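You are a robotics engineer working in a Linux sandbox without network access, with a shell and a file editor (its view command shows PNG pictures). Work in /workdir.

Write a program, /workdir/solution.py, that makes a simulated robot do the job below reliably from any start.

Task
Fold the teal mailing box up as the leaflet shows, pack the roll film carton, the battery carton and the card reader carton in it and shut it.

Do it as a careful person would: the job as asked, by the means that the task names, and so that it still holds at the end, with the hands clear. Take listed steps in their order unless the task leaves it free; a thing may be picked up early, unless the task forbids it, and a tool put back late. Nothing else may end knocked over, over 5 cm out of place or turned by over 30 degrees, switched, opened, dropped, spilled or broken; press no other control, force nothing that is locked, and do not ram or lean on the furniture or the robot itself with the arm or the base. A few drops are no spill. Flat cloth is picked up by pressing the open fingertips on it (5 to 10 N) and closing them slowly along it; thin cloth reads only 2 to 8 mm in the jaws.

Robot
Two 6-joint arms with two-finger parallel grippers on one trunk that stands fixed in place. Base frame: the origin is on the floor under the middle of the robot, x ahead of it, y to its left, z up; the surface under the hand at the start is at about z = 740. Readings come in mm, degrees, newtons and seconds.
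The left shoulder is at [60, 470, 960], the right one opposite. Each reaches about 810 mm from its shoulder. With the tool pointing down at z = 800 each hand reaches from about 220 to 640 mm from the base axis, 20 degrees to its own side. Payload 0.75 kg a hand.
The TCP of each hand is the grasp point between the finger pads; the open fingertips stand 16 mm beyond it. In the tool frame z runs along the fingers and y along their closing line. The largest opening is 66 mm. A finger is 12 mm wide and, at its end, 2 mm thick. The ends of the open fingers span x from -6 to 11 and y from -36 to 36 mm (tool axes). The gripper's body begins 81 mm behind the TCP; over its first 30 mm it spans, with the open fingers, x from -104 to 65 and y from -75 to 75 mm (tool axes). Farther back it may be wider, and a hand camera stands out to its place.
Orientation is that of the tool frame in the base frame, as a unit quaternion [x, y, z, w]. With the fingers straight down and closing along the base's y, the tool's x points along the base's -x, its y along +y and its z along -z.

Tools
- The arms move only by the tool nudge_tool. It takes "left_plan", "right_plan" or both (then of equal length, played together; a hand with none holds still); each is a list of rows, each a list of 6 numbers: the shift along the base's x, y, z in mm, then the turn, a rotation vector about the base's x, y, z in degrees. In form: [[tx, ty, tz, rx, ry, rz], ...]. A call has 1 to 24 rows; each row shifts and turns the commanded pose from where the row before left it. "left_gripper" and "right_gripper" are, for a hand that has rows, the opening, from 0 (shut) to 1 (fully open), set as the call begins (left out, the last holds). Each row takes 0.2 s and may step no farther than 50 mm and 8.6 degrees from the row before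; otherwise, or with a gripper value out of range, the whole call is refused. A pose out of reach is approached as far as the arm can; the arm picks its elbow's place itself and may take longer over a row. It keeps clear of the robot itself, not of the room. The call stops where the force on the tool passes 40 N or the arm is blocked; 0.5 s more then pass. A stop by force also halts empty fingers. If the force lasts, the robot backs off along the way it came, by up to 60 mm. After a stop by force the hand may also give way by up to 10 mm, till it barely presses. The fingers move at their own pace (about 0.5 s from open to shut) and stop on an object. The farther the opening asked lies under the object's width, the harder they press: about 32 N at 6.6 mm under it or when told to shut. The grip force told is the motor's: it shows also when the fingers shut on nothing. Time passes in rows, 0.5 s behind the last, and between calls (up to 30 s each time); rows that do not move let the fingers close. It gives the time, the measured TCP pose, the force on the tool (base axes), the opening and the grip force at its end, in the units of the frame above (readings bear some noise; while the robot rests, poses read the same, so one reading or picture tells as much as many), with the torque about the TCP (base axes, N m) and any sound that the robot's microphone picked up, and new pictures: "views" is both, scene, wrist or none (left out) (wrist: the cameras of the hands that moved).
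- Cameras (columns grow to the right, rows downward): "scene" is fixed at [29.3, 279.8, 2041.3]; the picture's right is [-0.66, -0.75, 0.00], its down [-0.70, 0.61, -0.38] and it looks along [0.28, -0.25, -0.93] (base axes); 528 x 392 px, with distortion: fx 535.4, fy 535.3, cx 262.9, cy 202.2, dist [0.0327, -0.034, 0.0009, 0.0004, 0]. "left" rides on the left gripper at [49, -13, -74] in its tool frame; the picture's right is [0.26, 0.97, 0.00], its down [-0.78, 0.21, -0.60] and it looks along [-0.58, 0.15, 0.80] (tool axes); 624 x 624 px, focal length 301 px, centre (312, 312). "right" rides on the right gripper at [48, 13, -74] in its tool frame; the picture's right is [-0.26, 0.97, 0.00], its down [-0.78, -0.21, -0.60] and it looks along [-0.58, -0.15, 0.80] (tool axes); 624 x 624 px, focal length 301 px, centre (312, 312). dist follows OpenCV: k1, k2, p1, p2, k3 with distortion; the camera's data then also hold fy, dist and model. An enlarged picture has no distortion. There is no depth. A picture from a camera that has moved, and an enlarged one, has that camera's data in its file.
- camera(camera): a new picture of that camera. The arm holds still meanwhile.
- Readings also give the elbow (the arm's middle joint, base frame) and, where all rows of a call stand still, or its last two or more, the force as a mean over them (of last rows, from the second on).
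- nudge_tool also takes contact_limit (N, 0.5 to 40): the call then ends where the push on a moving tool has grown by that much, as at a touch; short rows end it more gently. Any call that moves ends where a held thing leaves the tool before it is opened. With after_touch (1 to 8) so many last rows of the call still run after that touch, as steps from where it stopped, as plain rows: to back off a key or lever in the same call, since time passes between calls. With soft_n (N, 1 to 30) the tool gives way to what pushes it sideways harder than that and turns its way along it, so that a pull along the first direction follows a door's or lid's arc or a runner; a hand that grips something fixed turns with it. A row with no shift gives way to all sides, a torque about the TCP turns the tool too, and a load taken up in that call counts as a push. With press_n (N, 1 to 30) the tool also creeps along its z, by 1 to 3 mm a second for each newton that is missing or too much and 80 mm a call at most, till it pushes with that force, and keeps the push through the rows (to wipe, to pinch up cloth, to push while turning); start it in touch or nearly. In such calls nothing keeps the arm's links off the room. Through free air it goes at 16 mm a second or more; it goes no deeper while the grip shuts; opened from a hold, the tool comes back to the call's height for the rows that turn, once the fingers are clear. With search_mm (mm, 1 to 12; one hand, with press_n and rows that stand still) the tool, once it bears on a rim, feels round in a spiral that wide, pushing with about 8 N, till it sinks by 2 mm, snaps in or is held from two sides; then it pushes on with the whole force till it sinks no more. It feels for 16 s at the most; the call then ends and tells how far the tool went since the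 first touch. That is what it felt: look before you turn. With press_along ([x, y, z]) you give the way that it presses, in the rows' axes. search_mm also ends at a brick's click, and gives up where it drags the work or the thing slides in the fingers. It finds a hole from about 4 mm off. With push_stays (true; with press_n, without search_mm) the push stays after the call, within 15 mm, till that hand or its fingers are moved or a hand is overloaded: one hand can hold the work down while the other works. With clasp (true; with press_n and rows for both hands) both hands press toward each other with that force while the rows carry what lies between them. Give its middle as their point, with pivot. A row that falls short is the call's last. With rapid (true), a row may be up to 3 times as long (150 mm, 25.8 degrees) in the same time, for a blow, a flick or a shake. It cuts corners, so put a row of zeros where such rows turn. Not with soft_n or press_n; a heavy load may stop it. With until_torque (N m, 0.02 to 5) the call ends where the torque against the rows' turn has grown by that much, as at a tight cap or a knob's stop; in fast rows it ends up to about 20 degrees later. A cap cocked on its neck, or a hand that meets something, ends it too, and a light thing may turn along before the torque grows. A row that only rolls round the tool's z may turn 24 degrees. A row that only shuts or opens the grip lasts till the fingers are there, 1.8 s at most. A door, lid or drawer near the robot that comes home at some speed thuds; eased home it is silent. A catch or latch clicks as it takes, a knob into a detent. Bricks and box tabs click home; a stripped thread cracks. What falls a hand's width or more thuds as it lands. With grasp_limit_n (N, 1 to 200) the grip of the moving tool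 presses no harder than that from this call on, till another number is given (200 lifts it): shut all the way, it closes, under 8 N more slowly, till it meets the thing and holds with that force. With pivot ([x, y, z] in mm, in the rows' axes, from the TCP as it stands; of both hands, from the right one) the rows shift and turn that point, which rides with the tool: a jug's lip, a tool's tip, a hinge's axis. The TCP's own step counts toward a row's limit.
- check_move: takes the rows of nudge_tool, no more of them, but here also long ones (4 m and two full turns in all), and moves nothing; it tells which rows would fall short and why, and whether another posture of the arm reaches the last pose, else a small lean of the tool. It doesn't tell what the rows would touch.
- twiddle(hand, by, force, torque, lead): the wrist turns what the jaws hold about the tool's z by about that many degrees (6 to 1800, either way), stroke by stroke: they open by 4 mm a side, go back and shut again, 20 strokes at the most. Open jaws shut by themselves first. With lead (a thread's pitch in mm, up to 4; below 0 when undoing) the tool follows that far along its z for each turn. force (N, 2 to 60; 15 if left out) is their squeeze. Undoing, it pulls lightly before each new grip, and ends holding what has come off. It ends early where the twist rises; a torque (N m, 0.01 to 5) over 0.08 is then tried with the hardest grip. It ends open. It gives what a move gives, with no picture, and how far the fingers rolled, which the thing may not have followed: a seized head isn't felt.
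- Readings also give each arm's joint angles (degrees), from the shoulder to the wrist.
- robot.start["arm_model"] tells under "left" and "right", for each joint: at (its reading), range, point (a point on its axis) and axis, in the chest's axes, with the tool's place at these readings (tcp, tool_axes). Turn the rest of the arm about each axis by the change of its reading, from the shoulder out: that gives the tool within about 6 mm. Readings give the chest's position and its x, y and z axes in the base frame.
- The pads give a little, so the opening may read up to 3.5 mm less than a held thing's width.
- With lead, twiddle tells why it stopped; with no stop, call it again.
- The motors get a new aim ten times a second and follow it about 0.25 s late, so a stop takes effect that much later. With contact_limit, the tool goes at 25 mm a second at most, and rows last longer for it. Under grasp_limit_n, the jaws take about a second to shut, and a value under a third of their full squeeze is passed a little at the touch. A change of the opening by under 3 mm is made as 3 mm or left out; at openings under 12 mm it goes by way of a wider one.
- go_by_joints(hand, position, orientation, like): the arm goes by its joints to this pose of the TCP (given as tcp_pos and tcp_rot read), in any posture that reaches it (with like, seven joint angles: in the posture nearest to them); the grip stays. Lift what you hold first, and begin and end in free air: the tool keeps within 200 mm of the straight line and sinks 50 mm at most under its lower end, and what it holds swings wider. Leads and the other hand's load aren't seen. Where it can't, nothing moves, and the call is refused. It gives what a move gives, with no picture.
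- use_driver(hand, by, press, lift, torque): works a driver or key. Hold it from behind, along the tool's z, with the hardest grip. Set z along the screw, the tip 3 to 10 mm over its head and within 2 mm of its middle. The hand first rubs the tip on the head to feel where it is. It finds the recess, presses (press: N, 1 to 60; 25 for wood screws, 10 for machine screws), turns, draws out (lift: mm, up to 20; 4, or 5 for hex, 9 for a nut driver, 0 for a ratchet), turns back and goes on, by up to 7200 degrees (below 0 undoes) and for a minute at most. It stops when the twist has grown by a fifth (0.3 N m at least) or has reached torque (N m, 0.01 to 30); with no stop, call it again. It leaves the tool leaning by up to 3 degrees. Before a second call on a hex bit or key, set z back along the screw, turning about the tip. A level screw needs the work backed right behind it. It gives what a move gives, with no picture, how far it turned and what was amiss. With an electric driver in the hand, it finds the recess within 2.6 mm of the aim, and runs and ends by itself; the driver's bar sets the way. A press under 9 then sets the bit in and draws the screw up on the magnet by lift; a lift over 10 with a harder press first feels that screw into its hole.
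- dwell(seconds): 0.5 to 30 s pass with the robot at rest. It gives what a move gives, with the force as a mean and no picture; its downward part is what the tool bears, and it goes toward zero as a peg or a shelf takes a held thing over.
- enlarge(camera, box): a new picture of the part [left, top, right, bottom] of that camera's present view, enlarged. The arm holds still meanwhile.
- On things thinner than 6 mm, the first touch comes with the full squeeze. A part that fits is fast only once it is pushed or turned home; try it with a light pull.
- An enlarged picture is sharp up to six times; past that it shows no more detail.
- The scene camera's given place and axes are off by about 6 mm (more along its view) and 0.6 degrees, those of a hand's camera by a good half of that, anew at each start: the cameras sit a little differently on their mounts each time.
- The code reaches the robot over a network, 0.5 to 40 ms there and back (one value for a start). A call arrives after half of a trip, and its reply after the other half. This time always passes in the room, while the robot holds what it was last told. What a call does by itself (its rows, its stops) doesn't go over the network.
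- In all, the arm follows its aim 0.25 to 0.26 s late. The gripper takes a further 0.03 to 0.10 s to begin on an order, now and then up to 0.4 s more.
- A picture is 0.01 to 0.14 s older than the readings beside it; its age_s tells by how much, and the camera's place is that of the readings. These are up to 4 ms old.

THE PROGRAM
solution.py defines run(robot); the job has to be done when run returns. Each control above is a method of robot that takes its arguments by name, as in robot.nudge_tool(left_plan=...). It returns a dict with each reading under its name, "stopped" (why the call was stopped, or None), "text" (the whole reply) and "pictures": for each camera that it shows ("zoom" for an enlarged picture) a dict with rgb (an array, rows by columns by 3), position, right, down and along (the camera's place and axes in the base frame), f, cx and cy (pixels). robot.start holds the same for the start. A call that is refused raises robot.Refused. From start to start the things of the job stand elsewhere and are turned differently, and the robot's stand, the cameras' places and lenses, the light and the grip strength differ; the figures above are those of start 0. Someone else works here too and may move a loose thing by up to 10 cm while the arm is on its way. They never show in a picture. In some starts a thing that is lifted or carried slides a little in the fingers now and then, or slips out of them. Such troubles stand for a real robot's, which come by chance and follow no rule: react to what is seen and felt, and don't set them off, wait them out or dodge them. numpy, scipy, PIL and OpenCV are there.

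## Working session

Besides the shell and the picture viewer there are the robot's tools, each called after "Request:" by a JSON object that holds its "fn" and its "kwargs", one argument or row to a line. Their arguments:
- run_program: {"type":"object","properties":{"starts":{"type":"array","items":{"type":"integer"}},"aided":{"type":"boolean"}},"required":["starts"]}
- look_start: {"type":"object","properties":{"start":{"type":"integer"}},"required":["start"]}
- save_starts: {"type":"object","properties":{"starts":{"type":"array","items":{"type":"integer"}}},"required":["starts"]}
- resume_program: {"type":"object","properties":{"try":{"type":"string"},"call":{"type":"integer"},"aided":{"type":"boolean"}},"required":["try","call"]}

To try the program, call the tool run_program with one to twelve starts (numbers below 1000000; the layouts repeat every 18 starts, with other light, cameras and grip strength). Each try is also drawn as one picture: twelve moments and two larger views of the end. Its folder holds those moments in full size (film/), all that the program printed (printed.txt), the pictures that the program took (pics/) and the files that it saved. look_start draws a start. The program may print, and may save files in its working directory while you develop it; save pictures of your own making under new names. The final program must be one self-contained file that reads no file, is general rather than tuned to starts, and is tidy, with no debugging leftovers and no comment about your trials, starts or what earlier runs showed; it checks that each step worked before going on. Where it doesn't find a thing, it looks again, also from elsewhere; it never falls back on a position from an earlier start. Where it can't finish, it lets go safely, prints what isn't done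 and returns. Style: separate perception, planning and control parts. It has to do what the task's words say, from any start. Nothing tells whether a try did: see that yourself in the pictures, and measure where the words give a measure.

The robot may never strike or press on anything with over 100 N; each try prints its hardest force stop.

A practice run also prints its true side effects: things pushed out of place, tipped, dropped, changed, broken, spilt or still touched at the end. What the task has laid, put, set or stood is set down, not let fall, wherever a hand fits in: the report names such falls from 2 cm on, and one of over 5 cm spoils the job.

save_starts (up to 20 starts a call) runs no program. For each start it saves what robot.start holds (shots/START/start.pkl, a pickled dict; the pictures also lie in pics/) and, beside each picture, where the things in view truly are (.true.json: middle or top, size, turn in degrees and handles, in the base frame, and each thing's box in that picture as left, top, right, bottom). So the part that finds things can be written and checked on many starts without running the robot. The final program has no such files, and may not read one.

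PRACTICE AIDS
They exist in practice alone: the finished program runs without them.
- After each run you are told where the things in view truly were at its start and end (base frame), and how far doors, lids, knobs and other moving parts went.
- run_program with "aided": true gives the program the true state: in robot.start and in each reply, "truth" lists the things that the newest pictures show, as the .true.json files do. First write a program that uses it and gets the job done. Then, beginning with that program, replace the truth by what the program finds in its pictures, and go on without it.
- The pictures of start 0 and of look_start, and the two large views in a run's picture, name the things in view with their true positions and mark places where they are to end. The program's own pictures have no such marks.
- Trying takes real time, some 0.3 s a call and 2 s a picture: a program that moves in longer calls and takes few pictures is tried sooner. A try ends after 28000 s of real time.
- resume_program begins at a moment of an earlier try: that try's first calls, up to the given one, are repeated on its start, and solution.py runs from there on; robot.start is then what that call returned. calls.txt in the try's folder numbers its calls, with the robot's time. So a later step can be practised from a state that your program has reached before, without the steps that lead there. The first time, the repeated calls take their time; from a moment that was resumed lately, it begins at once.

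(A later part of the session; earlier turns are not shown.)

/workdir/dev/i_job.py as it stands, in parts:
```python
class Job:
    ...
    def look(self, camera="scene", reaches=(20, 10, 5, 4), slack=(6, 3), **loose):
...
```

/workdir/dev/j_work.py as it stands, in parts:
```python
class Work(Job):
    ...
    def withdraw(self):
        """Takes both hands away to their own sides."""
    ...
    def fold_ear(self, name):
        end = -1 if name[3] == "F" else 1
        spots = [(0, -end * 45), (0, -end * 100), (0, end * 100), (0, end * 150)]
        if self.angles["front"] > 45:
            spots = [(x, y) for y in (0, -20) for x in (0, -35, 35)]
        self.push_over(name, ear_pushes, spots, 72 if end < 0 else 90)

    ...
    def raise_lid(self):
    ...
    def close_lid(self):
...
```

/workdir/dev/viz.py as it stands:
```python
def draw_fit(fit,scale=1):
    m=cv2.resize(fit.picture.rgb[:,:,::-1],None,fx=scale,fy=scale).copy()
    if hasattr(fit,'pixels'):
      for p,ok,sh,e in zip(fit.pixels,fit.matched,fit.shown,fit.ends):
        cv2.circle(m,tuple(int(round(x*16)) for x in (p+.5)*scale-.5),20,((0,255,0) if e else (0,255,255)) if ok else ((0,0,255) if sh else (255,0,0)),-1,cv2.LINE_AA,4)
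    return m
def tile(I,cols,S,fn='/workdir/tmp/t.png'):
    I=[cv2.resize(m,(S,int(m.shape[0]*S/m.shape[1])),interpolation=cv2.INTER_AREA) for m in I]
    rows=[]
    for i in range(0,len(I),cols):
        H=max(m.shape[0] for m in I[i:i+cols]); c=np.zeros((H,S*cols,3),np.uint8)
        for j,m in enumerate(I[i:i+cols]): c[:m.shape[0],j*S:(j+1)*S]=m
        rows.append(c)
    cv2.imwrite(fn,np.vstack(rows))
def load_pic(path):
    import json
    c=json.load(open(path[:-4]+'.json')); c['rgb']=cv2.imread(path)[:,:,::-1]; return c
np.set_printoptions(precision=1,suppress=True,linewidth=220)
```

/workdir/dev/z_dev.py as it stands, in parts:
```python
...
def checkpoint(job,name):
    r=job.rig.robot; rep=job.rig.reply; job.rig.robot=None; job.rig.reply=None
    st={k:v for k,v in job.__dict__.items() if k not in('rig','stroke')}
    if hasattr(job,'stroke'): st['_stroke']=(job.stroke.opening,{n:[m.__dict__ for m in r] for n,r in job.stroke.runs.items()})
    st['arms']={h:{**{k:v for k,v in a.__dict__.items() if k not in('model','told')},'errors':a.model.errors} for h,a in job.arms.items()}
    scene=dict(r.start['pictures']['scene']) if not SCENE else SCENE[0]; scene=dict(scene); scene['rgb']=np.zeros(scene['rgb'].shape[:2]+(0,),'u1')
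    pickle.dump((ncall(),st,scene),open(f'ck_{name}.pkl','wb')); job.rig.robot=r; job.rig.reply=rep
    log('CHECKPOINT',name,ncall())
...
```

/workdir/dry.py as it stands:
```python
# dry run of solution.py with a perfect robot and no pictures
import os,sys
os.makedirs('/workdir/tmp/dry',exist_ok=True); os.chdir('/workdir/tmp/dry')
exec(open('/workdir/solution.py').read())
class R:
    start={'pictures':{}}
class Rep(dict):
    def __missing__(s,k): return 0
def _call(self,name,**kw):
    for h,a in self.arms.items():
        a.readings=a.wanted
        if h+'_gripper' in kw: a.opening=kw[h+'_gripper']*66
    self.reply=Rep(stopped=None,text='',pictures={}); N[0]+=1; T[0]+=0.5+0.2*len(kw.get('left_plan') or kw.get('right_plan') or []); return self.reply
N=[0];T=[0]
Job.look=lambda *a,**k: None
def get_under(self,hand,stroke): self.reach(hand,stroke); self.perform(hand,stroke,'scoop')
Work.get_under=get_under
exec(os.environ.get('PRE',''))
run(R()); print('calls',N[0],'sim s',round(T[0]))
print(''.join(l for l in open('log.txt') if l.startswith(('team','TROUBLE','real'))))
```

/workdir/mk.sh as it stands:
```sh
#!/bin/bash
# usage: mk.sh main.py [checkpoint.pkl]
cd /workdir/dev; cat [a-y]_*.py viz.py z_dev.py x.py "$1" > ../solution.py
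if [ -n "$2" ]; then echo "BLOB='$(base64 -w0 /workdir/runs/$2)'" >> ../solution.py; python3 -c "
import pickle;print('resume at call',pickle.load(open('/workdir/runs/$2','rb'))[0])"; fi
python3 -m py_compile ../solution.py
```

```bash
cd /workdir; cat dev/g_rig.py dev/i_job.py dev/z_dev.py dev/x.py
```

```text
class Trouble(Exception):
    """A step could not be done."""


NO_PUSH = np.zeros(3)


class Mark:
    """A pose that the tool is to pass, the force (N) it is to push with there, the speed (mm/s) of the way
    and, if the fingers are to move, their opening (mm) for the way."""

    def __init__(self, tool, push=NO_PUSH, speed=150.0, opening=None):
        self.tool, self.push, self.speed, self.opening = tool, np.asarray(push, float), speed, opening

    def seen_from(self, frame):
        return Mark(frame @ self.tool, frame[:3, :3] @ self.push, self.speed, self.opening)


class Arm:
    """One arm's state. Its paths list, for each row of 0.2 s, the true joint angles and the tool's push."""

    SAG = vec(0, 0.203, 0.088, 0.705, 0.6, 0)
    REST = vec(0, 0.147, 0.086, 0, 0, 0)
    FRICTION = vec(0.138, 0.57, 0.076, 0.106, 0.238, 0.168)
    LOAD_FRICTION = vec(0, 0.084, 0.102, 0, 0, 0)
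    GIVE = vec(0.25, 0.21, 0.14, 0.8, 0.48, 2.0)

    def __init__(self, hand):
        self.hand = hand
        self.told = Kinematics(hand)
        self.model = ArmModel(hand)
        self.readings = self.sent = self.wanted = None
        self.heading, self.strain, self.adrift = np.ones(6), np.zeros(6), True
        self.opening, self.force, self.push = 66.0, np.zeros(3), np.zeros(3)

    def update(self, reply):
        q = np.delete(reply[self.hand + "_joint angles"], 2)
        told = pose(reply[self.hand + "_tcp_pos"], Rotation.from_quat(reply[self.hand + "_tcp_rot"]).as_matrix())
        finer = self.told.solve(told, q)
        self.readings = (finer + q) / 2 if finer is not None and np.abs(finer - q).max() < 0.5 else q
        self.opening, self.force = reply[self.hand + "_opening"], np.array(reply[self.hand + "_force"])

    def reset(self):
        """After a stop the robot aims at about where it is."""
        self.wanted, self.strain, self.heading, self.adrift = self.readings, np.zeros(6), np.zeros(6), True
        self.sent = self.command(self.joints, NO_PUSH)

    @property
    def stance(self):
        return self.aim, self.push

    @property
    def kin(self):
        return self.model.kin

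    @property
    def joints(self):
        return self.readings + self.model.offset

    @property
    def aim(self):
        return self.wanted + self.model.offset

    @property
    def tool(self):
        return self.kin.forward(self.joints)

    @property
    def aimed_tool(self):
        return self.kin.forward(self.aim)

    def strain_of(self, joints, push):
        return self.GIVE * (push @ self.kin.jacobian(joints)[:3]) / 1000

    def command(self, joints, push):
        """The joint command that brings the soft joints to these angles, against weight and friction,
        while the tool pushes with this force."""
        wanted = joints - self.model.offset
        strain = self.strain_of(joints, push)
        step = wanted + strain - self.wanted - self.strain
        self.heading = np.where(np.abs(step) > 0.004, np.sign(step), self.heading)
        self.wanted, self.strain, self.push = wanted, strain, push
        load = self.told.weight_torques(wanted)
        drag = self.FRICTION + self.LOAD_FRICTION * np.abs(load)
        return wanted + strain - self.SAG * load - self.REST + self.heading * drag

    def rows(self, path):
        rows = []
        for joints, push in path:
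            command = self.command(joints, push)
            a, b = self.told.forward(self.sent), self.told.forward(command)
            row = np.r_[b[:3, 3] - a[:3, 3], rotvec(b[:3, :3] @ a[:3, :3].T)]
            excess = max(np.linalg.norm(row[:3]) / 49.5, np.linalg.norm(row[3:]) / 8.5)
            if excess > 1:
                row /= excess
                command = self.told.solve(pose(a[:3, 3] + row[:3], turn(row[3:]) @ a[:3, :3]), command)
            rows.append(row.tolist())
            self.sent = command
        return rows

    def line(self, marks, start=None):
        """A path along straight lines through these marks."""
        q, push = start or self.stance
        a, path = self.kin.forward(q), []
        for mark in marks:
            b = mark.tool
            steps = max(np.linalg.norm(b[:3, 3] - a[:3, 3]) / (0.2 * mark.speed), np.linalg.norm(mark.push - push) / 13,
                        np.linalg.norm(rotvec(b[:3, :3] @ a[:3, :3].T)) / min(6.0, 2.0 + 0.04 * mark.speed), 0.5)
            steps = int(np.ceil(steps - 0.05))
            for s in np.arange(1, steps + 1) / steps:
                q = self.kin.solve(blend(a, b, s), q)
                if self.kin.margin(q) < 1:
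                    raise Trouble(f"the {self.hand} hand can't reach {b[:3, 3].round()}")
                path.append((q, push + s * (mark.push - push)))
            a, push = b, mark.push
        return path

    def swing(self, goal, start=None):
        """A path that is straight in the joints."""
        start = self.aim if start is None else start
        poses = [self.kin.forward(start + s * (goal - start)) for s in np.linspace(0, 1, 13)]
        steps = max(max(np.linalg.norm(b[:3, 3] - a[:3, 3]) / 36, np.linalg.norm(rotvec(b @ inverse(a))) / 7)
                    for a, b in zip(poses, poses[1:])) * 12
        steps = int(max(steps, np.abs(goal - start).max() / 10)) + 1
        return [(start + (goal - start) * (i + 1) / steps, NO_PUSH) for i in range(steps)]


class Rig:
    """Talks to the robot."""

    def __init__(self, robot):
        self.robot = robot
        self.arms = {hand: Arm(hand) for hand in HANDS}
        self.note(robot.start)

    def note(self, reply):
        self.reply = reply
        for arm in self.arms.values():
            if arm.hand + "_tcp_pos" in reply:
                arm.update(reply)
        return reply

    def call(self, name, **arguments):
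        return self.note(getattr(self.robot, name)(**arguments))

    def jump(self, hand, joints):
        """Goes by the joints, which also makes the commanded pose known."""
        arm = self.arms[hand]
        arm.wanted = arm.readings
        command = arm.command(joints, NO_PUSH)
        goal = arm.told.forward(command)
        self.call("go_by_joints", hand=hand, position=goal[:3, 3].tolist(),
                  orientation=Rotation.from_matrix(goal[:3, :3]).as_quat().tolist(),
                  like=np.insert(command, 2, 0).tolist())
        arm.sent, arm.adrift = command, False

    def play(self, paths, openings=None, rest=0, carrying=False, **options):
        """Plays the hands' paths together, with the fingers set to these openings (mm) as they begin."""
        openings = openings or {}
        paths = {hand: list(paths.get(hand) or [self.arms[hand].stance]) for hand in {**paths, **openings}}
        length, first = max(map(len, paths.values())) + rest, 0
        while first < length:
            arguments = dict(options)
            for hand, path in paths.items():
                path += [path[-1]] * (length - len(path))
                arguments[hand + "_plan"] = self.arms[hand].rows(path[first:first + 24])
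                if hand in openings:
                    arguments[hand + "_gripper"] = min(openings[hand] / 66.0, 1.0)
            reply = self.call("nudge_tool", **arguments)
            reason = reply["stopped"] or ("a pose was out of reach" if "short by" in reply["text"] else None)
            if not reason:
                first += 24
                continue
            for hand, arm in self.arms.items():
                paths.setdefault(hand, [arm.stance])
                arm.reset()
            if carrying or "left the tool" not in reason:
                raise Trouble("a move was cut short: " + reason)
            first += int(re.search(r"row (\d+)", reason + " row 1").group(1))

    def picture(self, camera):
        return Picture(self.call("camera", camera=camera)["pictures"][camera])

    def close_up(self, camera_pose, points):
        """The scene camera's enlarged picture of these points."""
        whole = self.robot.start["pictures"]["scene"]
        height, width = whole["rgb"].shape[:2]
        p = apply(inverse(camera_pose), points)
        pixels = p[:, :2] / p[:, 2:] * whole["f"] + (whole["cx"], whole["cy"])
        low = np.clip(pixels.min(0) - 6, 0, (width - 40, height - 40))
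        high = np.clip(pixels.max(0) + 6, low + 40, (width, height))
        return Picture(self.call("enlarge", camera="scene", box=[int(v) for v in (*low, *high)])["pictures"]["zoom"])


class Job:
    def __init__(self, robot):
        self.rig = Rig(robot)
        self.arms = self.rig.arms
        self.scene = Picture(robot.start["pictures"]["scene"]).told_pose
        self.box = None
        self.angles = dict.fromkeys(CREASES, 0.0)

    def corners(self, margin=0.0):
        points = np.concatenate([apply(self.box @ m, np.c_[PANELS[name][3], np.zeros(len(PANELS[name][3]))])
                                 for name, m in panel_poses(self.angles).items()])
        return np.concatenate([points + margin * vec(x, y, 0) for x in (-1, 1) for y in (-1, 1)])

    def find_blank(self):
        whole = self.rig.picture("scene")
        self.box = search_box(whole, self.scene, self.angles, TABLE_Z, range(0, 360, 4))
        picture = self.rig.close_up(self.scene, self.corners(15))
        fit = Fit(picture, self.scene, self.box, {}, spread_of(camera=(6, 0.6), box=(5, 2))).run((24, 12, 6, 4))
        show(fit, "blank")
        self.box = fit.state()[1]
        return fit

    def survey(self):
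        for hand, arm in self.arms.items():
            self.rig.jump(hand, parked(arm))
        overview = self.find_blank()
        sightings = []
        for hand, arm in self.arms.items():
            errors = np.eye(4)
            for i, q in enumerate(survey_postures(arm, self.box)):
                self.rig.play({hand: arm.swing(q)}, rest=2, views="wrist")
                picture = Picture(self.rig.reply["pictures"][hand])
                guess = arm.model.camera(arm.readings)
                fit = Fit(picture, guess @ errors, self.box, {}, spread_of(camera=(8, 4))).run((40, 30, 16, 8, 4))
                show(fit, hand)
                if fit.share() > 0.7:
                    errors = inverse(guess) @ fit.state()[0]
                    sightings.append((hand, arm.readings, inverse(self.box) @ fit.state()[0], fit.spread()[:6, :6]))
            self.rig.play({hand: arm.swing(parked(arm))})
        models, box, misfit = calibrate(sightings, self.box)
        log('misfit', misfit, [m.errors for m in models.values()], box[:3, 3], yaw_of(box))
        for hand, arm in self.arms.items():
            arm.model = models[hand]
        self.box = box
        guess = box @ inverse(overview.state()[1]) @ overview.state()[0]
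        self.scene = Fit(overview.picture, guess, box, {}, spread_of(camera=(6, 0.6))).run((6, 4)).state()[0]

    def look(self, camera="scene", reaches=(20, 10, 5, 4), slack=(6, 3), **loose):
        if camera == "scene":
            picture, where, sure = self.rig.close_up(self.scene, self.corners(15)), self.scene, (0.1, 0.01)
        else:
            arm = self.arms[camera]
            picture, where, sure = self.rig.picture(camera), arm.model.camera(arm.readings), (0.5, 0.15)
        spread = spread_of(camera=sure, box=slack, lift=(0.3, 0.2), **{**dict.fromkeys(CREASES, 1.5), **loose})
        fit = Fit(picture, where, self.box, self.angles, spread).run(reaches)
        _, box, self.angles = fit.state()
        self.box = flat_pose(*box[:2, 3], yaw_of(box), self.box[2, 3])
        show(fit, camera)
        return fit


import pickle,time,base64,os
np.set_printoptions(precision=1,suppress=True,linewidth=220)
LOG=open('log.txt','w'); CALLS=[]; RIG=[None]
def log(*a): print(*a,file=LOG,flush=True)
def truth(): return {t['name'].replace('teal mailing box','').strip():t for t in RIG[0].reply.get('truth',[])}
SHORT={'left side':'sideL','right side':'sideR','left front ear':'earFL','right front ear':'earFR','left back ear':'earBL','right back ear':'earBR','front wall':'front','wall top':'top','inner wall':'inner','back wall':'back','lid':'lid','lid flap':'flap','left lid wing':'wingL','right lid wing':'wingR'}
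def tstr():
    T=truth()
    return ('TRUE '+str(T['']['centre'])+str(T['']['yaw'])+'/'+str(T['']['tilt'])+' '+' '.join(f"{SHORT[n]}={t['now']:.0f}" for n,t in sorted(T.items()) if n in SHORT and abs(t['now'])>1.5 and (not ONLY or SHORT[n] in ONLY))) if '' in T else ''
def ncall(): return len(CALLS)+BASE[0]
BASE=[0]; ONLY=[]
def show(fit,name):
    _,b,a=fit.state()
    log(f'#{ncall()} fit {name} share {fit.share():.2f} n {fit.matched.sum()} box',b[:3,3],round(yaw_of(b),1),' '.join(f'{k}={v:.0f}' for k,v in a.items() if abs(v)>2),tstr())
    os.makedirs('fits',exist_ok=True); cv2.imwrite(f'fits/{ncall():03d}_{name}.jpg',draw_fit(fit))
    pickle.dump((fit.start,fit.prior,CALLS[-1][2].get('pictures')),open(f'fits/{ncall():03d}_{name}.pkl','wb'))
_call=Rig.call
def call(self,name,**kw):
    r=_call(self,name,**kw); RIG[0]=self
    CALLS.append((name,kw,{k:(v if k!='pictures' else {c:{a:(b if a!='rgb' else cv2.imencode('.png',b)[1]) for a,b in p.items()} for c,p in v.items()}) for k,v in r.items()},{h:(a.sent,a.wanted,a.heading) for h,a in self.arms.items()}))
    known=('t:','left_','right_','chest','left joints','right joints')
    if name in('nudge_tool','go_by_joints','dwell'):
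        for l in r['text'].split('\n'):
            if not l.startswith(known): log(f'#{ncall()} !!',l[:200])
    return r
Rig.call=call
def tip(job,h,pt=(3,0,16),tag=''):
    a=job.arms[h]; p=apply(inverse(job.box)@a.tool,pt); w=apply(inverse(job.box)@a.aimed_tool,pt)
    log(f'#{ncall()} {tag} {h} tip',p,'err',p-w,'F',a.force@job.box[:3,:3],'o',a.opening,tstr())
def checkpoint(job,name):
    r=job.rig.robot; rep=job.rig.reply; job.rig.robot=None; job.rig.reply=None
    st={k:v for k,v in job.__dict__.items() if k not in('rig','stroke')}
    if hasattr(job,'stroke'): st['_stroke']=(job.stroke.opening,{n:[m.__dict__ for m in r] for n,r in job.stroke.runs.items()})
    st['arms']={h:{**{k:v for k,v in a.__dict__.items() if k not in('model','told')},'errors':a.model.errors} for h,a in job.arms.items()}
    scene=dict(r.start['pictures']['scene']) if not SCENE else SCENE[0]; scene=dict(scene); scene['rgb']=np.zeros(scene['rgb'].shape[:2]+(0,),'u1')
    pickle.dump((ncall(),st,scene),open(f'ck_{name}.pkl','wb')); job.rig.robot=r; job.rig.reply=rep
    log('CHECKPOINT',name,ncall())
SCENE=[]
def restore(robot,blob):
    n,st,scene=pickle.loads(base64.b64decode(blob)); BASE[0]=n; SCENE.append(scene)
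    job=Work.__new__(Work); job.rig=Rig.__new__(Rig); job.rig.robot=robot; job.rig.arms={h:Arm(h) for h in HANDS}; job.rig.reply=robot.start
    robot.start.setdefault('pictures',{})['scene']=scene
    arms=st.pop('arms'); job.__dict__.update(st); job.arms=job.rig.arms
    for h,a in arms.items():
        job.arms[h].model=ArmModel(h,a.pop('errors')); job.arms[h].adrift=False; job.arms[h].__dict__.update(a)
    RIG[0]=job.rig
    if '_stroke' in st: job.stroke=Stroke(st['_stroke'][0],**{n:[Mark(**m) for m in r] for n,r in st['_stroke'][1].items()})
    return job
def run(robot):
    t=time.time()
    try: main(restore(robot,BLOB) if 'BLOB' in globals() else Work(robot))
    except Trouble as e: log('TROUBLE',e); print('TROUBLE',e)
    finally: pickle.dump(CALLS,open('log.pkl','wb')); log('real s',round(time.time()-t))
def now(name): return [t for n,t in truth().items() if SHORT.get(n)==name][0]['now']
def station(job,x,y,yaw): return flat_pose(x,y,yaw,job.box[2,3])
def stepwise(job,hand,stroke,run,pics=(),pt=None):
    a=job.arms[hand]
    for i,m in enumerate(stroke.marks(job.box,run)):
        job.rig.play({hand:a.line([m])},None if m.opening is None else {hand:m.opening},rest=1,**({'views':'wrist'} if i in pics else {})); tip(job,hand,pt if pt is not None else (3,0,16),tag=f'{run}{i}')
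def mv(job,hand,marks,rest=1,**kw):
    job.rig.play({hand:job.arms[hand].line([m.seen_from(job.box) for m in marks])},rest=rest,**kw)
def where(job,h,pt): return apply(inverse(job.box)@job.arms[h].tool,pt)
def cheat(job):
    for n,t in truth().items():
        if n in SHORT: job.angles[SHORT[n]]=t['now']
```

```bash
cd /workdir; cat > dev/m1.py <<'E'
def main(job):
    ONLY.extend(['back','lid','flap','wingR','wingL','earBL','earBR','sideL','sideR','top'])
    job.fold_ear('earBR'); job.withdraw()
    job.fold_ear('earBL'); job.withdraw()
    job.look(earBL=15,earBR=15)
    checkpoint(job,'ears2')
    job.raise_lid(); job.look(back=15,lid=10,flap=10)
    checkpoint(job,'raised')
    if 'DRY' in os.environ: job.close_lid()
E
./mk.sh m1.py 045_start5/ck_flap.pkl; time python3 dry.py 2>&1 | tail -5
```

```text
resume at call 305
team left 3.8
team left 1.4
team left 11.2
real s 20

real	0m20.476s
user	0m20.547s
sys	0m0.060s
```

Request:
{"fn": "resume_program", "kwargs": {
  "try": "045_start5",
  "call": 305,
  "aided": true
}}

```text
start 5: the program ran to its end; ended at 792 s after 34 calls; force stops 0; side effects: none; picture: runs/046_start5/film.png
truly, at the start (base frame, mm): teal mailing box middle [352.0, 77.0, 741.0], turned -2.0 degrees; roll film carton middle [536.0, -252.0, 762.0], turned 82.0 degrees; teal mailing box inside top [352.0, 79.0, 743.0], turned -2.0 degrees; battery carton middle [453.0, -230.0, 759.0], turned 73.0 degrees; card reader carton middle [369.0, -217.0, 758.0], turned 81.0 degrees; teal mailing box front wall middle [348.0, -21.0, 741.0], turned to -0.0 degrees (shut 90.0, open 0.0); teal mailing box wall top middle [347.0, -51.0, 741.0], turned to -0.0 degrees (shut 90.0, open 0.0); teal mailing box left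 side middle [239.0, 82.0, 741.0], turned to -0.0 degrees (shut 90.0, open 0.0); teal mailing box right side middle [465.0, 73.0, 741.0], turned to -0.0 degrees (shut 90.0, open 0.0); teal mailing box back wall middle [356.0, 176.0, 741.0], turned to -0.0 degrees (shut 90.0, open 0.0); teal mailing box inner wall middle [345.0, -80.0, 741.0], turned to -0.0 degrees (shut 90.0, open 0.0); teal mailing box left front ear middle [235.0, -15.0, 741.0], turned to -0.0 degrees (shut 90.0, open 0.0); teal mailing box right front ear middle [461.0, -25.0, 741.0], turned to -0.0 degrees (shut 90.0, open 0.0); teal mailing box left back ear middle [243.0, 180.0, 741.0], turned to 0.0 degrees (shut 90.0, open 0.0); teal mailing box right back ear middle [469.0, 170.0, 741.0], turned to 0.0 degrees (shut 90.0, open 0.0); mail order leaflet middle [633.0, 101.0, 873.0], turned -103.0 degrees
truly, at the end (base frame, mm): teal mailing box middle [335.0, 39.0, 741.0], turned -6.0 degrees; roll film carton middle [536.0, -252.0, 762.0], turned 82.0 degrees; teal mailing box inside top [335.0, 41.0, 743.0], turned -6.0 degrees; battery carton middle [453.0, -230.0, 759.0], turned 73.0 degrees; card reader carton middle [369.0, -217.0, 758.0], turned 81.0 degrees; teal mailing box lid flap middle [360.0, 282.0, 845.0], turned to 49.4 degrees (shut 90.0, open 0.0); yellow plug middle [439.0, -451.0, 747.0], turned -90.0 degrees; green plug middle [447.0, -414.0, 746.0], turned -90.0 degrees; blue plug middle [449.0, 560.0, 746.0], turned -90.0 degrees; white plug middle [450.0, -380.0, 745.0], turned -90.0 degrees; red plug middle [449.0, 600.0, 746.0], turned -90.0 degrees; teal mailing box left lid wing middle [271.0, 220.0, 814.0], turned to 90.4 degrees (shut 90.0, open 0.0); teal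 mailing box lid middle [353.0, 218.0, 794.0], turned to 0.1 degrees (shut 90.0, open 0.0); teal mailing box right lid wing middle [434.0, 203.0, 814.0], turned to 91.6 degrees (shut 90.0, open 0.0); mail order work board middle [453.0, -233.0, 744.0], turned 78.0 degrees; yellow lead middle [620.0, -450.0, 743.0]
truly, parts that move: teal mailing box front wall turns from 90 (shut) to 0 (open) degrees: -0 at the start, -0 to 89.6 on the way, 89.6 at the end; teal mailing box wall top turns from 90 (shut) to 0 (open) degrees: -0 at the start, -0 to 84 on the way, 80.6 at the end; teal mailing box left side turns from 90 (shut) to 0 (open) degrees: -0 at the start, -0 to 89 on the way, 88.6 at the end; teal mailing box right side turns from 90 (shut) to 0 (open) degrees: -0 at the start, -0 to 89 on the way, 88.7 at the end; teal mailing box back wall turns from 90 (shut) to 0 (open) degrees: -0 at the start, -0.3 to 73.5 on the way, 26.1 at the end; teal mailing box inner wall turns from 90 (shut) to 0 (open) degrees: -0 at the start, -0 to 98.5 on the way, 98.5 at the end; teal mailing box left front ear turns from 90 (shut) to 0 (open) degrees: -0 at the start, -0 to -0 on the way, -0 at the end; teal mailing box right front ear turns from 90 (shut) to 0 (open) degrees: -0 at the start, -0 to 89.9 on the way, 89.8 at the end
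```

```bash
cd /workdir; cut -c1-250 runs/046_start5/log.txt
```

```text
team left 3.8
#307 hold right tip [-35.8   3.    5.7] err [-0.7 -1.7  1. ] F [-2.4 -5.1 19.7] o 0.0 TRUE [330.0, 43.0, 741.0]-2.0/0 earBL=70 wingL=90 sideL=89 earBR=72 sideR=89 top=81
#308 start left tip [52.2 97.  22.9] err [ 4.9 -1.   3.1] F [-3.5  3.3  3.7] o 0.0 TRUE [330.0, 43.0, 741.0]-2.0/0 earBL=70 sideL=89 earBR=72 wingR=92 sideR=89 top=81
#309 fold left tip [75.3 16.6 27.4] err [ 2.5 -5.7  8.3] F [-13.4   2.1  -1.8] o 0.0 TRUE [337.0, 36.0, 741.0]-8.0/0 earBL=70 sideL=89 earBR=172 wingR=92 sideR=88 top=81
TRUE [338.0, 36.0, 741.0]-8.0/0 earBL=70 sideL=89 earBR=93 wingR=92 sideR=89 top=81
team left 1.4
#314 hold right tip [-1.6  3.1  6.3] err [-1.7 -1.3  1. ] F [ 2.5  2.8 19.5] o 0.0 TRUE [338.0, 36.0, 741.0]-8.0/0 earBL=70 wingL=90 sideL=89 earBR=93 sideR=89 top=81
#315 start left tip [-48.4  98.8  24.1] err [ 2.4 -1.1  3.6] F [-5.5  3.7  4.9] o 0.0 TRUE [338.0, 36.0, 741.0]-8.0/0 earBL=70 wingL=90 sideL=89 earBR=93 sideR=89 top=81
#316 fold left tip [-65.8  22.8  22.6] err [9.3 0.8 3.1] F [14.5  1.6  5.1] o 0.0 TRUE [335.0, 38.0, 741.0]-6.0/0 earBL=172 wingL=90 sideL=88 earBR=93 sideR=89 top=81
TRUE [335.0, 39.0, 741.0]-6.0/0 earBL=92 wingL=90 sideL=89 earBR=93 sideR=89 top=81
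#320 fit scene share 0.79 n 268 box [339.   43.2 739.5] -5.6 front=89 top=90 inner=90 flap=53 sideL=88 wingL=90 earFL=90 earBL=90 sideR=89 wingR=92 earFR=90 earBR=90 TRUE [335.0, 39.0, 741.0]-6.0/0 wingL=90 flap=53 wingR=92
CHECKPOINT ears2 320
team left 11.7
#322 hold right tip [-1.4  4.   5.6] err [-1.2 -0.7  0.8] F [ 1.  -0.3 15.5] o 0.0 TRUE [335.0, 39.0, 741.0]-6.0/0 earBL=92 wingL=90 sideL=89 earBR=93 sideR=89 top=81
#325 grip left tip [  3.2 270.3  20.8] err [ 3.2 -0.6  0.7] F [-6.   2.3  4.2] o 2.0 TRUE [335.0, 39.0, 741.0]-6.0/0 earBL=92 sideL=89 flap=55 earBR=93 sideR=89 top=81
#326 lift0 left tip [  3.  262.8  59.8] err [ 3.  -0.3  0.6] F [-0.4  2.2 -6.4] o 2.0 TRUE [335.0, 39.0, 741.0]-6.0/0 back=7 earBL=92 sideL=89 lid=6 flap=53 earBR=93 sideR=89 top=81
#327 lift1 left tip [  3.6 246.6  97.3] err [ 3.6 -1.1  1.4] F [ 0.6  0.4 -7.8] o 2.0 TRUE [335.0, 39.0, 741.0]-6.0/0 back=15 earBL=92 sideL=89 lid=12 flap=51 earBR=93 sideR=89 top=81
#328 lift2 left tip [  3.5 224.3 130.1] err [ 3.5 -1.2  1.2] F [-6.7  2.6 -2. ] o 2.0 TRUE [335.0, 39.0, 741.0]-6.0/0 back=26 earBL=92 sideL=89 lid=13 flap=50 earBR=93 sideR=89 top=81
#329 lift3 left tip [  3.8 195.4 158.6] err [ 3.8 -1.9  1.8] F [-6.8  4.5 -2.9] o 2.0 TRUE [335.0, 39.0, 741.0]-6.0/0 back=38 earBL=92 sideL=89 lid=12 flap=51 earBR=93 sideR=89 top=81
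#330 lift4 left tip [  4.1 165.  179.9] err [ 4.1 -0.6  0.8] F [-6.3  6.9 -5. ] o 2.0 TRUE [335.0, 39.0, 741.0]-6.0/0 back=50 earBL=92 sideL=89 lid=10 flap=47 earBR=93 sideR=89 top=81
#331 lift5 left tip [  4.2 129.3 195.8] err [ 4.2 -0.9  0.8] F [-7.   9.6 -5.1] o 2.0 TRUE [335.0, 39.0, 741.0]-6.0/0 back=62 earBL=92 sideL=89 lid=10 flap=43 earBR=93 sideR=89 top=81
#332 lift6 left tip [  4.   90.9 204.3] err [ 4.  -1.3  0.7] F [-8.2 13.2 -4.6] o 2.0 TRUE [335.0, 39.0, 741.0]-6.0/0 back=74 earBL=92 sideL=89 lid=10 flap=39 earBR=93 sideR=89 top=81
#333 lift7 left tip [  3.7 136.7 192.3] err [ 3.7 -1.2  1. ] F [  8.7 -10.3  -0.7] o 2.0 TRUE [335.0, 39.0, 741.0]-6.0/0 back=61 earBL=92 sideL=89 lid=7 flap=48 earBR=93 sideR=89 top=81
#334 lift8 left tip [  3.4 180.4 171.3] err [ 3.4 -1.7  1.7] F [ 7.6 -7.6  0.4] o 2.0 TRUE [335.0, 39.0, 741.0]-6.0/0 back=49 earBL=92 sideL=89 lid=5 flap=49 earBR=93 sideR=89 top=81
#335 lift9 left tip [  3.5 217.8 140.5] err [ 3.5 -1.8  2.9] F [ 6.6 -5.2 -0.6] o 2.0 TRUE [335.0, 39.0, 741.0]-6.0/0 back=37 earBL=92 sideL=89 lid=2 flap=49 earBR=93 sideR=89 top=81
#336 ease left tip [  3.7 220.4 182. ] err [ 3.7 -1.   1.5] F [ 0.9 -0.7 -5.9] o 36.0 TRUE [335.0, 39.0, 741.0]-6.0/0 back=26 earBL=92 sideL=89 flap=49 earBR=93 sideR=89 top=81
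#339 fit scene share 0.83 n 283 box [339.   43.8 739.5] -5.5 front=89 top=90 inner=90 back=26 flap=50 sideL=89 wingL=90 earFL=90 earBL=90 sideR=89 wingR=92 earFR=90 earBR=90 TRUE [335.0, 39.0, 741.0]-6.0/0 wingL=90 flap=49 wingR=92
CHECKPOINT raised 339
real s 148
```

```bash
cd /workdir
cat > dev/m1.py <<'E'
def main(job):
    ONLY.extend(['back','lid','flap','wingR','wingL','sideL','sideR','top'])
    job.close_lid()
    job.withdraw()
    job.look(back=10,lid=15,flap=10)
    checkpoint(job,'tucked')
E
./mk.sh m1.py 046_start5/ck_raised.pkl; time python3 dry.py 2>&1 | tail -5
```

```text
resume at call 339
calls 32 sim s 43
team left 14.0
real s 1

real	0m2.041s
user	0m1.988s
sys	0m0.094s
```

View /workdir/runs/046_start5/film.png

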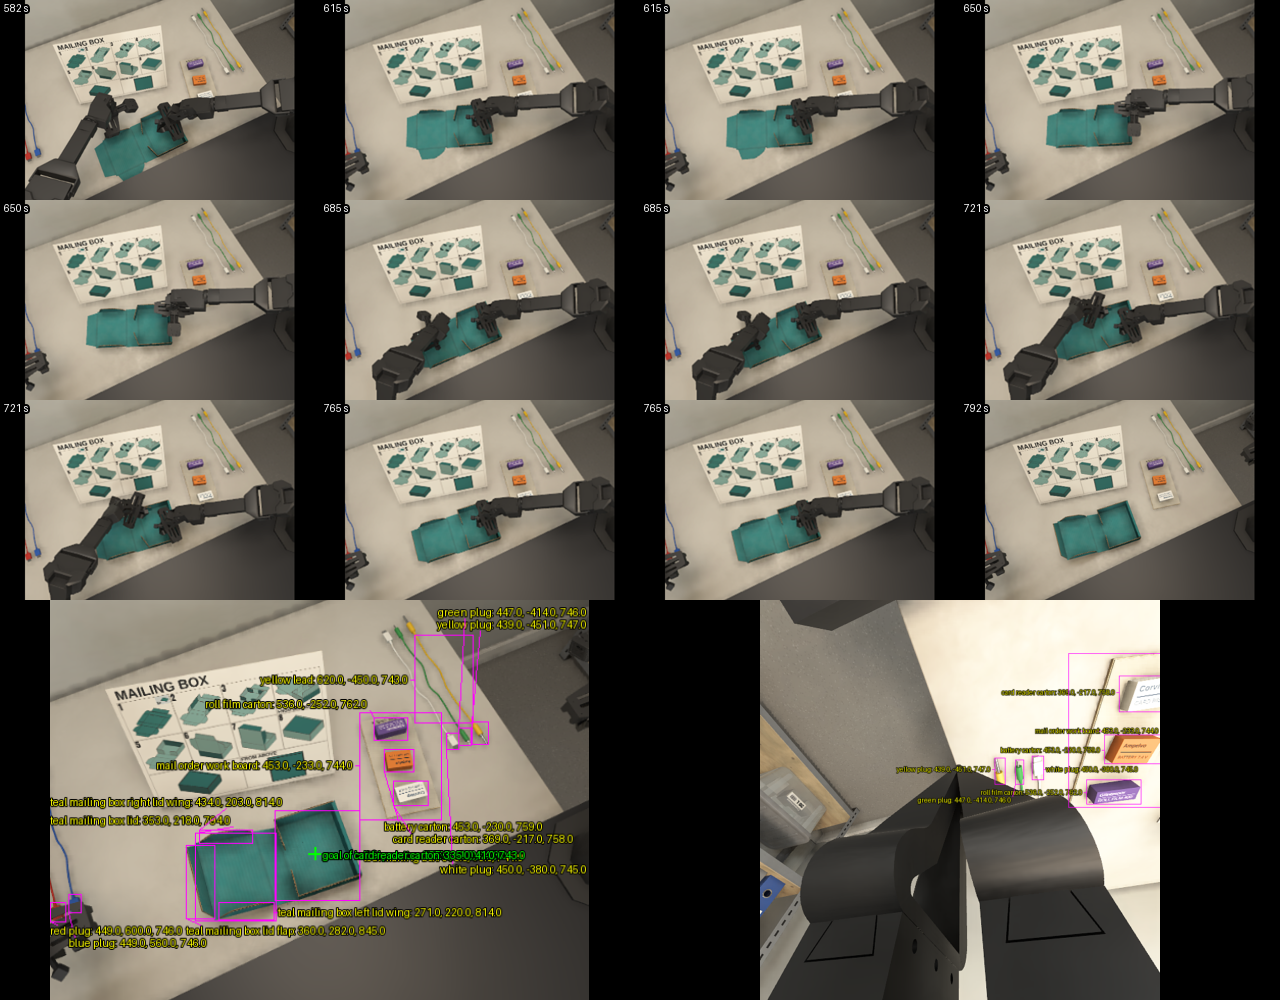

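Request:
{"fn": "resume_program", "kwargs": {
  "try": "046_start5",
  "call": 339,
  "aided": true
}}

```text
start 5: the program ran to its end; ended at 838 s after 33 calls; force stops 0; side effects: none; picture: runs/047_start5/film.png
truly, at the start (base frame, mm): teal mailing box middle [352.0, 77.0, 741.0], turned -2.0 degrees; roll film carton middle [536.0, -252.0, 762.0], turned 82.0 degrees; teal mailing box inside top [352.0, 79.0, 743.0], turned -2.0 degrees; battery carton middle [453.0, -230.0, 759.0], turned 73.0 degrees; card reader carton middle [369.0, -217.0, 758.0], turned 81.0 degrees; teal mailing box front wall middle [348.0, -21.0, 741.0], turned to -0.0 degrees (shut 90.0, open 0.0); teal mailing box wall top middle [347.0, -51.0, 741.0], turned to -0.0 degrees (shut 90.0, open 0.0); teal mailing box left side middle [239.0, 82.0, 741.0], turned to -0.0 degrees (shut 90.0, open 0.0); teal mailing box right side middle [465.0, 73.0, 741.0], turned to -0.0 degrees (shut 90.0, open 0.0); teal mailing box back wall middle [356.0, 176.0, 741.0], turned to -0.0 degrees (shut 90.0, open 0.0); teal mailing box inner wall middle [345.0, -80.0, 741.0], turned to -0.0 degrees (shut 90.0, open 0.0); teal mailing box left front ear middle [235.0, -15.0, 741.0], turned to -0.0 degrees (shut 90.0, open 0.0); teal mailing box right front ear middle [461.0, -25.0, 741.0], turned to -0.0 degrees (shut 90.0, open 0.0); teal mailing box left back ear middle [243.0, 180.0, 741.0], turned to 0.0 degrees (shut 90.0, open 0.0); teal mailing box right back ear middle [469.0, 170.0, 741.0], turned to 0.0 degrees (shut 90.0, open 0.0); mail order leaflet middle [633.0, 101.0, 873.0], turned -103.0 degrees
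truly, at the end (base frame, mm): teal mailing box middle [337.0, 7.0, 741.0], turned -8.0 degrees; roll film carton middle [536.0, -252.0, 762.0], turned 82.0 degrees; teal mailing box inside top [337.0, 8.0, 743.0], turned -8.0 degrees; battery carton middle [453.0, -230.0, 759.0], turned 73.0 degrees; card reader carton middle [369.0, -217.0, 758.0], turned 81.0 degrees; yellow plug middle [439.0, -451.0, 747.0], turned -90.0 degrees; green plug middle [447.0, -414.0, 746.0], turned -90.0 degrees; blue plug middle [449.0, 560.0, 746.0], turned -90.0 degrees; white plug middle [450.0, -380.0, 745.0], turned -90.0 degrees; red plug middle [449.0, 600.0, 746.0], turned -90.0 degrees; mail order work board middle [453.0, -233.0, 744.0], turned 78.0 degrees; teal mailing box lid flap middle [348.0, 84.0, 927.0], turned to 49.0 degrees (shut 90.0, open 0.0); teal mailing box lid middle [351.0, 107.0, 848.0], turned to 45.4 degrees (shut 90.0, open 0.0); teal mailing box left lid wing middle [267.0, 98.0, 850.0], turned to 89.7 degrees (shut 90.0, open 0.0); blue lead middle [620.0, 560.0, 743.0]; yellow lead middle [620.0, -450.0, 743.0]
truly, parts that move: teal mailing box front wall turns from 90 (shut) to 0 (open) degrees: -0 at the start, -0 to 90.5 on the way, 89.5 at the end; teal mailing box wall top turns from 90 (shut) to 0 (open) degrees: -0 at the start, -0 to 80.7 on the way, 80.6 at the end; teal mailing box left side turns from 90 (shut) to 0 (open) degrees: -0 at the start, -0 to 88.8 on the way, 88.8 at the end; teal mailing box right side turns from 90 (shut) to 0 (open) degrees: -0 at the start, -0 to 88.8 on the way, 88.8 at the end; teal mailing box back wall turns from 90 (shut) to 0 (open) degrees: -0 at the start, -0 to 90.6 on the way, 67 at the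 end; teal mailing box inner wall turns from 90 (shut) to 0 (open) degrees: -0 at the start, -0 to 98.5 on the way, 98.5 at the end; teal mailing box left front ear turns from 90 (shut) to 0 (open) degrees: -0 at the start, -0 to 90.8 on the way, 89.6 at the end; teal mailing box right front ear turns from 90 (shut) to 0 (open) degrees: -0 at the start, -0 to -0 on the way, -0 at the end
```

```bash
cd /workdir; cut -c1-250 runs/047_start5/log.txt | sed 's/TRUE//; s/sideL=8[89]//; s/sideR=8[89]//'
```

```text
team left 14.0
#341 hold right tip [ -2.3 -63.9  60.8] err [-0.9  0.3  0.4] F [ 0.  -2.5 20.9] o 0.0  [335.0, 39.0, 741.0]-6.0/0 back=26  flap=49  top=81
#343 lift0 left tip [  6.2 275.9  42.9] err [ 6.2 -1.3  3.3] F [-1.2  0.6  3.4] o 0.0  [335.0, 40.0, 741.0]-6.0/0 wingL=90  flap=49 wingR=92  top=81
#344 lift1 left tip [  3.  231.9  41.3] err [ 3.  -0.3  1.6] F [-6.4  2.1  3.6] o 0.0  [335.0, 40.0, 741.0]-6.0/0 back=26 wingL=90  flap=49 wingR=92  top=81
#345 lift2 left tip [  3.5 211.1  87.1] err [ 3.5 -1.4  3.5] F [-0.8  1.2 -7.6] o 0.0  [335.0, 40.0, 741.0]-6.0/0 back=38 wingL=90  flap=49 wingR=92  top=81
#346 lift3 left tip [  3.1 181.7 121.4] err [ 3.1 -2.8  3.5] F [-0.7  0.6 -7.5] o 0.0  [335.0, 40.0, 741.0]-6.0/0 back=50 wingL=90  lid=4 flap=49 wingR=92  top=81
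#347 lift4 left tip [  3.8 147.4 146.3] err [ 3.8 -2.1  3.2] F [ 0.7  0.9 -7.3] o 0.0  [335.0, 40.0, 742.0]-6.0/0 back=61 wingL=90  lid=6 flap=49 wingR=92  top=81
#348 lift5 left tip [  4.6 110.2 159.8] err [ 4.6 -1.8  1.9] F [-6.5  5.1  0.3] o 0.0  [335.0, 40.0, 741.0]-6.0/0 back=74 wingL=90  lid=8 flap=49 wingR=92  top=81
#349 lift6 left tip [  3.3  74.1 165.6] err [ 3.3 -1.4  2.7] F [-6.2  6.1  2. ] o 0.0  [335.0, 40.0, 741.0]-6.0/0 back=86 wingL=90  lid=8 flap=49 wingR=92  top=81
#350 fold0 left tip [  2.7  55.3 161.1] err [ 2.7 -3.   1.8] F [-7.4  7.1  1.1] o 0.0  [335.0, 40.0, 741.0]-6.0/0 back=90 wingL=90  lid=11 flap=49 wingR=92  top=81
#351 fold1 left tip [  3.4  39.2 157.1] err [ 3.4 -2.1  1.3] F [-6.2  7.1  1.1] o 0.0  [335.0, 40.0, 741.0]-6.0/0 back=91 wingL=90  lid=19 flap=49 wingR=92  top=81
#352 fold2 left tip [  4.2  23.4 151.3] err [ 4.2 -1.6  1.7] F [-5.9  6.4  1.9] o 0.0  [335.0, 40.0, 741.0]-6.0/0 back=91 wingL=90  lid=28 flap=49 wingR=92  top=81
#353 fold3 left tip [  4.3   8.4 142.2] err [ 4.3 -1.6  1.5] F [-5.6  7.1  2. ] o 0.0  [335.0, 40.0, 741.0]-6.0/0 back=91 wingL=90  lid=37 flap=49 wingR=92  top=81
#354 fold4 left tip [  4.2  -4.2 130.5] err [ 4.2 -0.8  1. ] F [-5.9  7.8  2.7] o 0.0  [335.0, 40.0, 741.0]-6.0/0 back=91 wingL=90  lid=46 flap=49 wingR=92  top=81
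#355 fold5 left tip [  4.2 -15.  118.3] err [ 4.2 -0.6  1.7] F [-6.5  8.6  3.9] o 0.0  [335.0, 40.0, 741.0]-6.0/0 back=91 wingL=90  lid=54 flap=32 wingR=92  top=81
#356 slide0 left tip [  2.7  -1.5 109.7] err [ 2.7 -3.4  4.6] F [ 7.2 -6.5 -0.5] o 0.0  [335.0, 40.0, 741.0]-6.0/0 back=90 wingL=90  lid=54 flap=33 wingR=92  top=81
#357 slide1 left tip [ 1.5 14.9 96.9] err [ 1.5 -3.5  3.2] F [ 1.8 -1.8  6.9] o 0.0  [335.0, 40.0, 741.0]-6.0/0 back=89 wingL=90 lid=56 flap=30 wingR=92 top=81
#358 slide2 left tip [ 1.6 26.1 88.9] err [ 1.6 -4.6  3.9] F [ 3.1 -2.1  8.2] o 0.0  [335.0, 40.0, 741.0]-6.0/0 back=84 wingL=90 lid=64 flap=21 wingR=92 top=81
#359 slide3 left tip [ 1.5 33.1 83.9] err [ 1.5 -5.7  4.6] F [ 2.3 -1.9  9.9] o 0.0  [335.0, 40.0, 741.0]-6.0/0 back=84 wingL=90 lid=65 flap=17 wingR=92 top=81
#361 hop right tip [ -0.5 -67.6 143.8] err [-0.5 -0.2  0.5] F [-7.4 -8.3  0. ] o 0.0  [335.0, 40.0, 741.0]-6.0/0 back=84 wingL=90  lid=67 flap=36 wingR=92  top=81
#362 fold0 right tip [  0.3 -64.  130.8] err [0.3 0.1 1.1] F [2.2 1.  3.8] o 0.0  [335.0, 40.0, 741.0]-6.0/0 back=84 wingL=90 lid=68 flap=36 wingR=92  top=81
#363 fold1 right tip [ -1.4 -61.8 113. ] err [-1.4 -0.4 -3.6] F [-2.1 -4.   2.8] o 0.0  [335.0, 40.0, 741.0]-6.0/0 back=85 wingL=90 lid=68 flap=45 wingR=92 top=81
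#364 fold2 right tip [ -1.7 -59.  104.8] err [-1.7  0.8 -2.5] F [-5.6 -9.6  3.4] o 0.0  [335.0, 41.0, 741.0]-6.0/0 back=85 wingL=90 lid=69 flap=60 wingR=92 top=81
#365 fold3 right tip [ -2.1 -56.1  99.5] err [-2.1  1.9 -0.1] F [ -5.2 -10.6   4.1] o 0.0  [336.0, 45.0, 741.0]-6.0/0 back=85 wingL=90 lid=71 flap=62 wingR=91 top=81
#366 fold4 right tip [ -0.5 -53.1  95.9] err [-0.5  3.6  2.4] F [ -2.3 -10.6   4. ] o 0.0  [337.0, 47.0, 741.0]-6.0/0 back=85 wingL=90 lid=72 flap=72 wingR=91 top=81
#368 tuck left tip [ 2.5 34.8 66.2] err [ 2.5  1.2 -2. ] F [-5.6  5.5  5.8] o 0.0  [338.0, 49.0, 741.0]-6.0/0 back=88 wingL=90 lid=84 flap=52 wingR=91 top=81
#368 tuck right tip [ -2.1 -56.7  70. ] err [-2.1  6.7  5. ] F [ 0.2 -3.9  2.9] o 0.0  [338.0, 49.0, 741.0]-6.0/0 back=88 wingL=90 lid=84 flap=52 wingR=91 top=81
#369 ease right tip [  0.  -86.5  80. ] err [0.  1.9 0. ] F [ 4.7  7.9 -5.3] o 0.0  [337.0, 49.0, 741.0]-6.0/0 back=89 wingL=90 lid=84 flap=49 wingR=91 top=81
#372 fit scene share 0.36 n 57 box [344.5  39.  739.5] -7.6 front=89 top=90 inner=90 back=95 lid=80 flap=100  wingL=90 earFL=90 earBL=90  wingR=92 earFR=90 earBR=90  [337.0, 7.0, 741.0]-8.0/0 wingL=90 lid=45 flap=49
CHECKPOINT tucked 372
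real s 76
```

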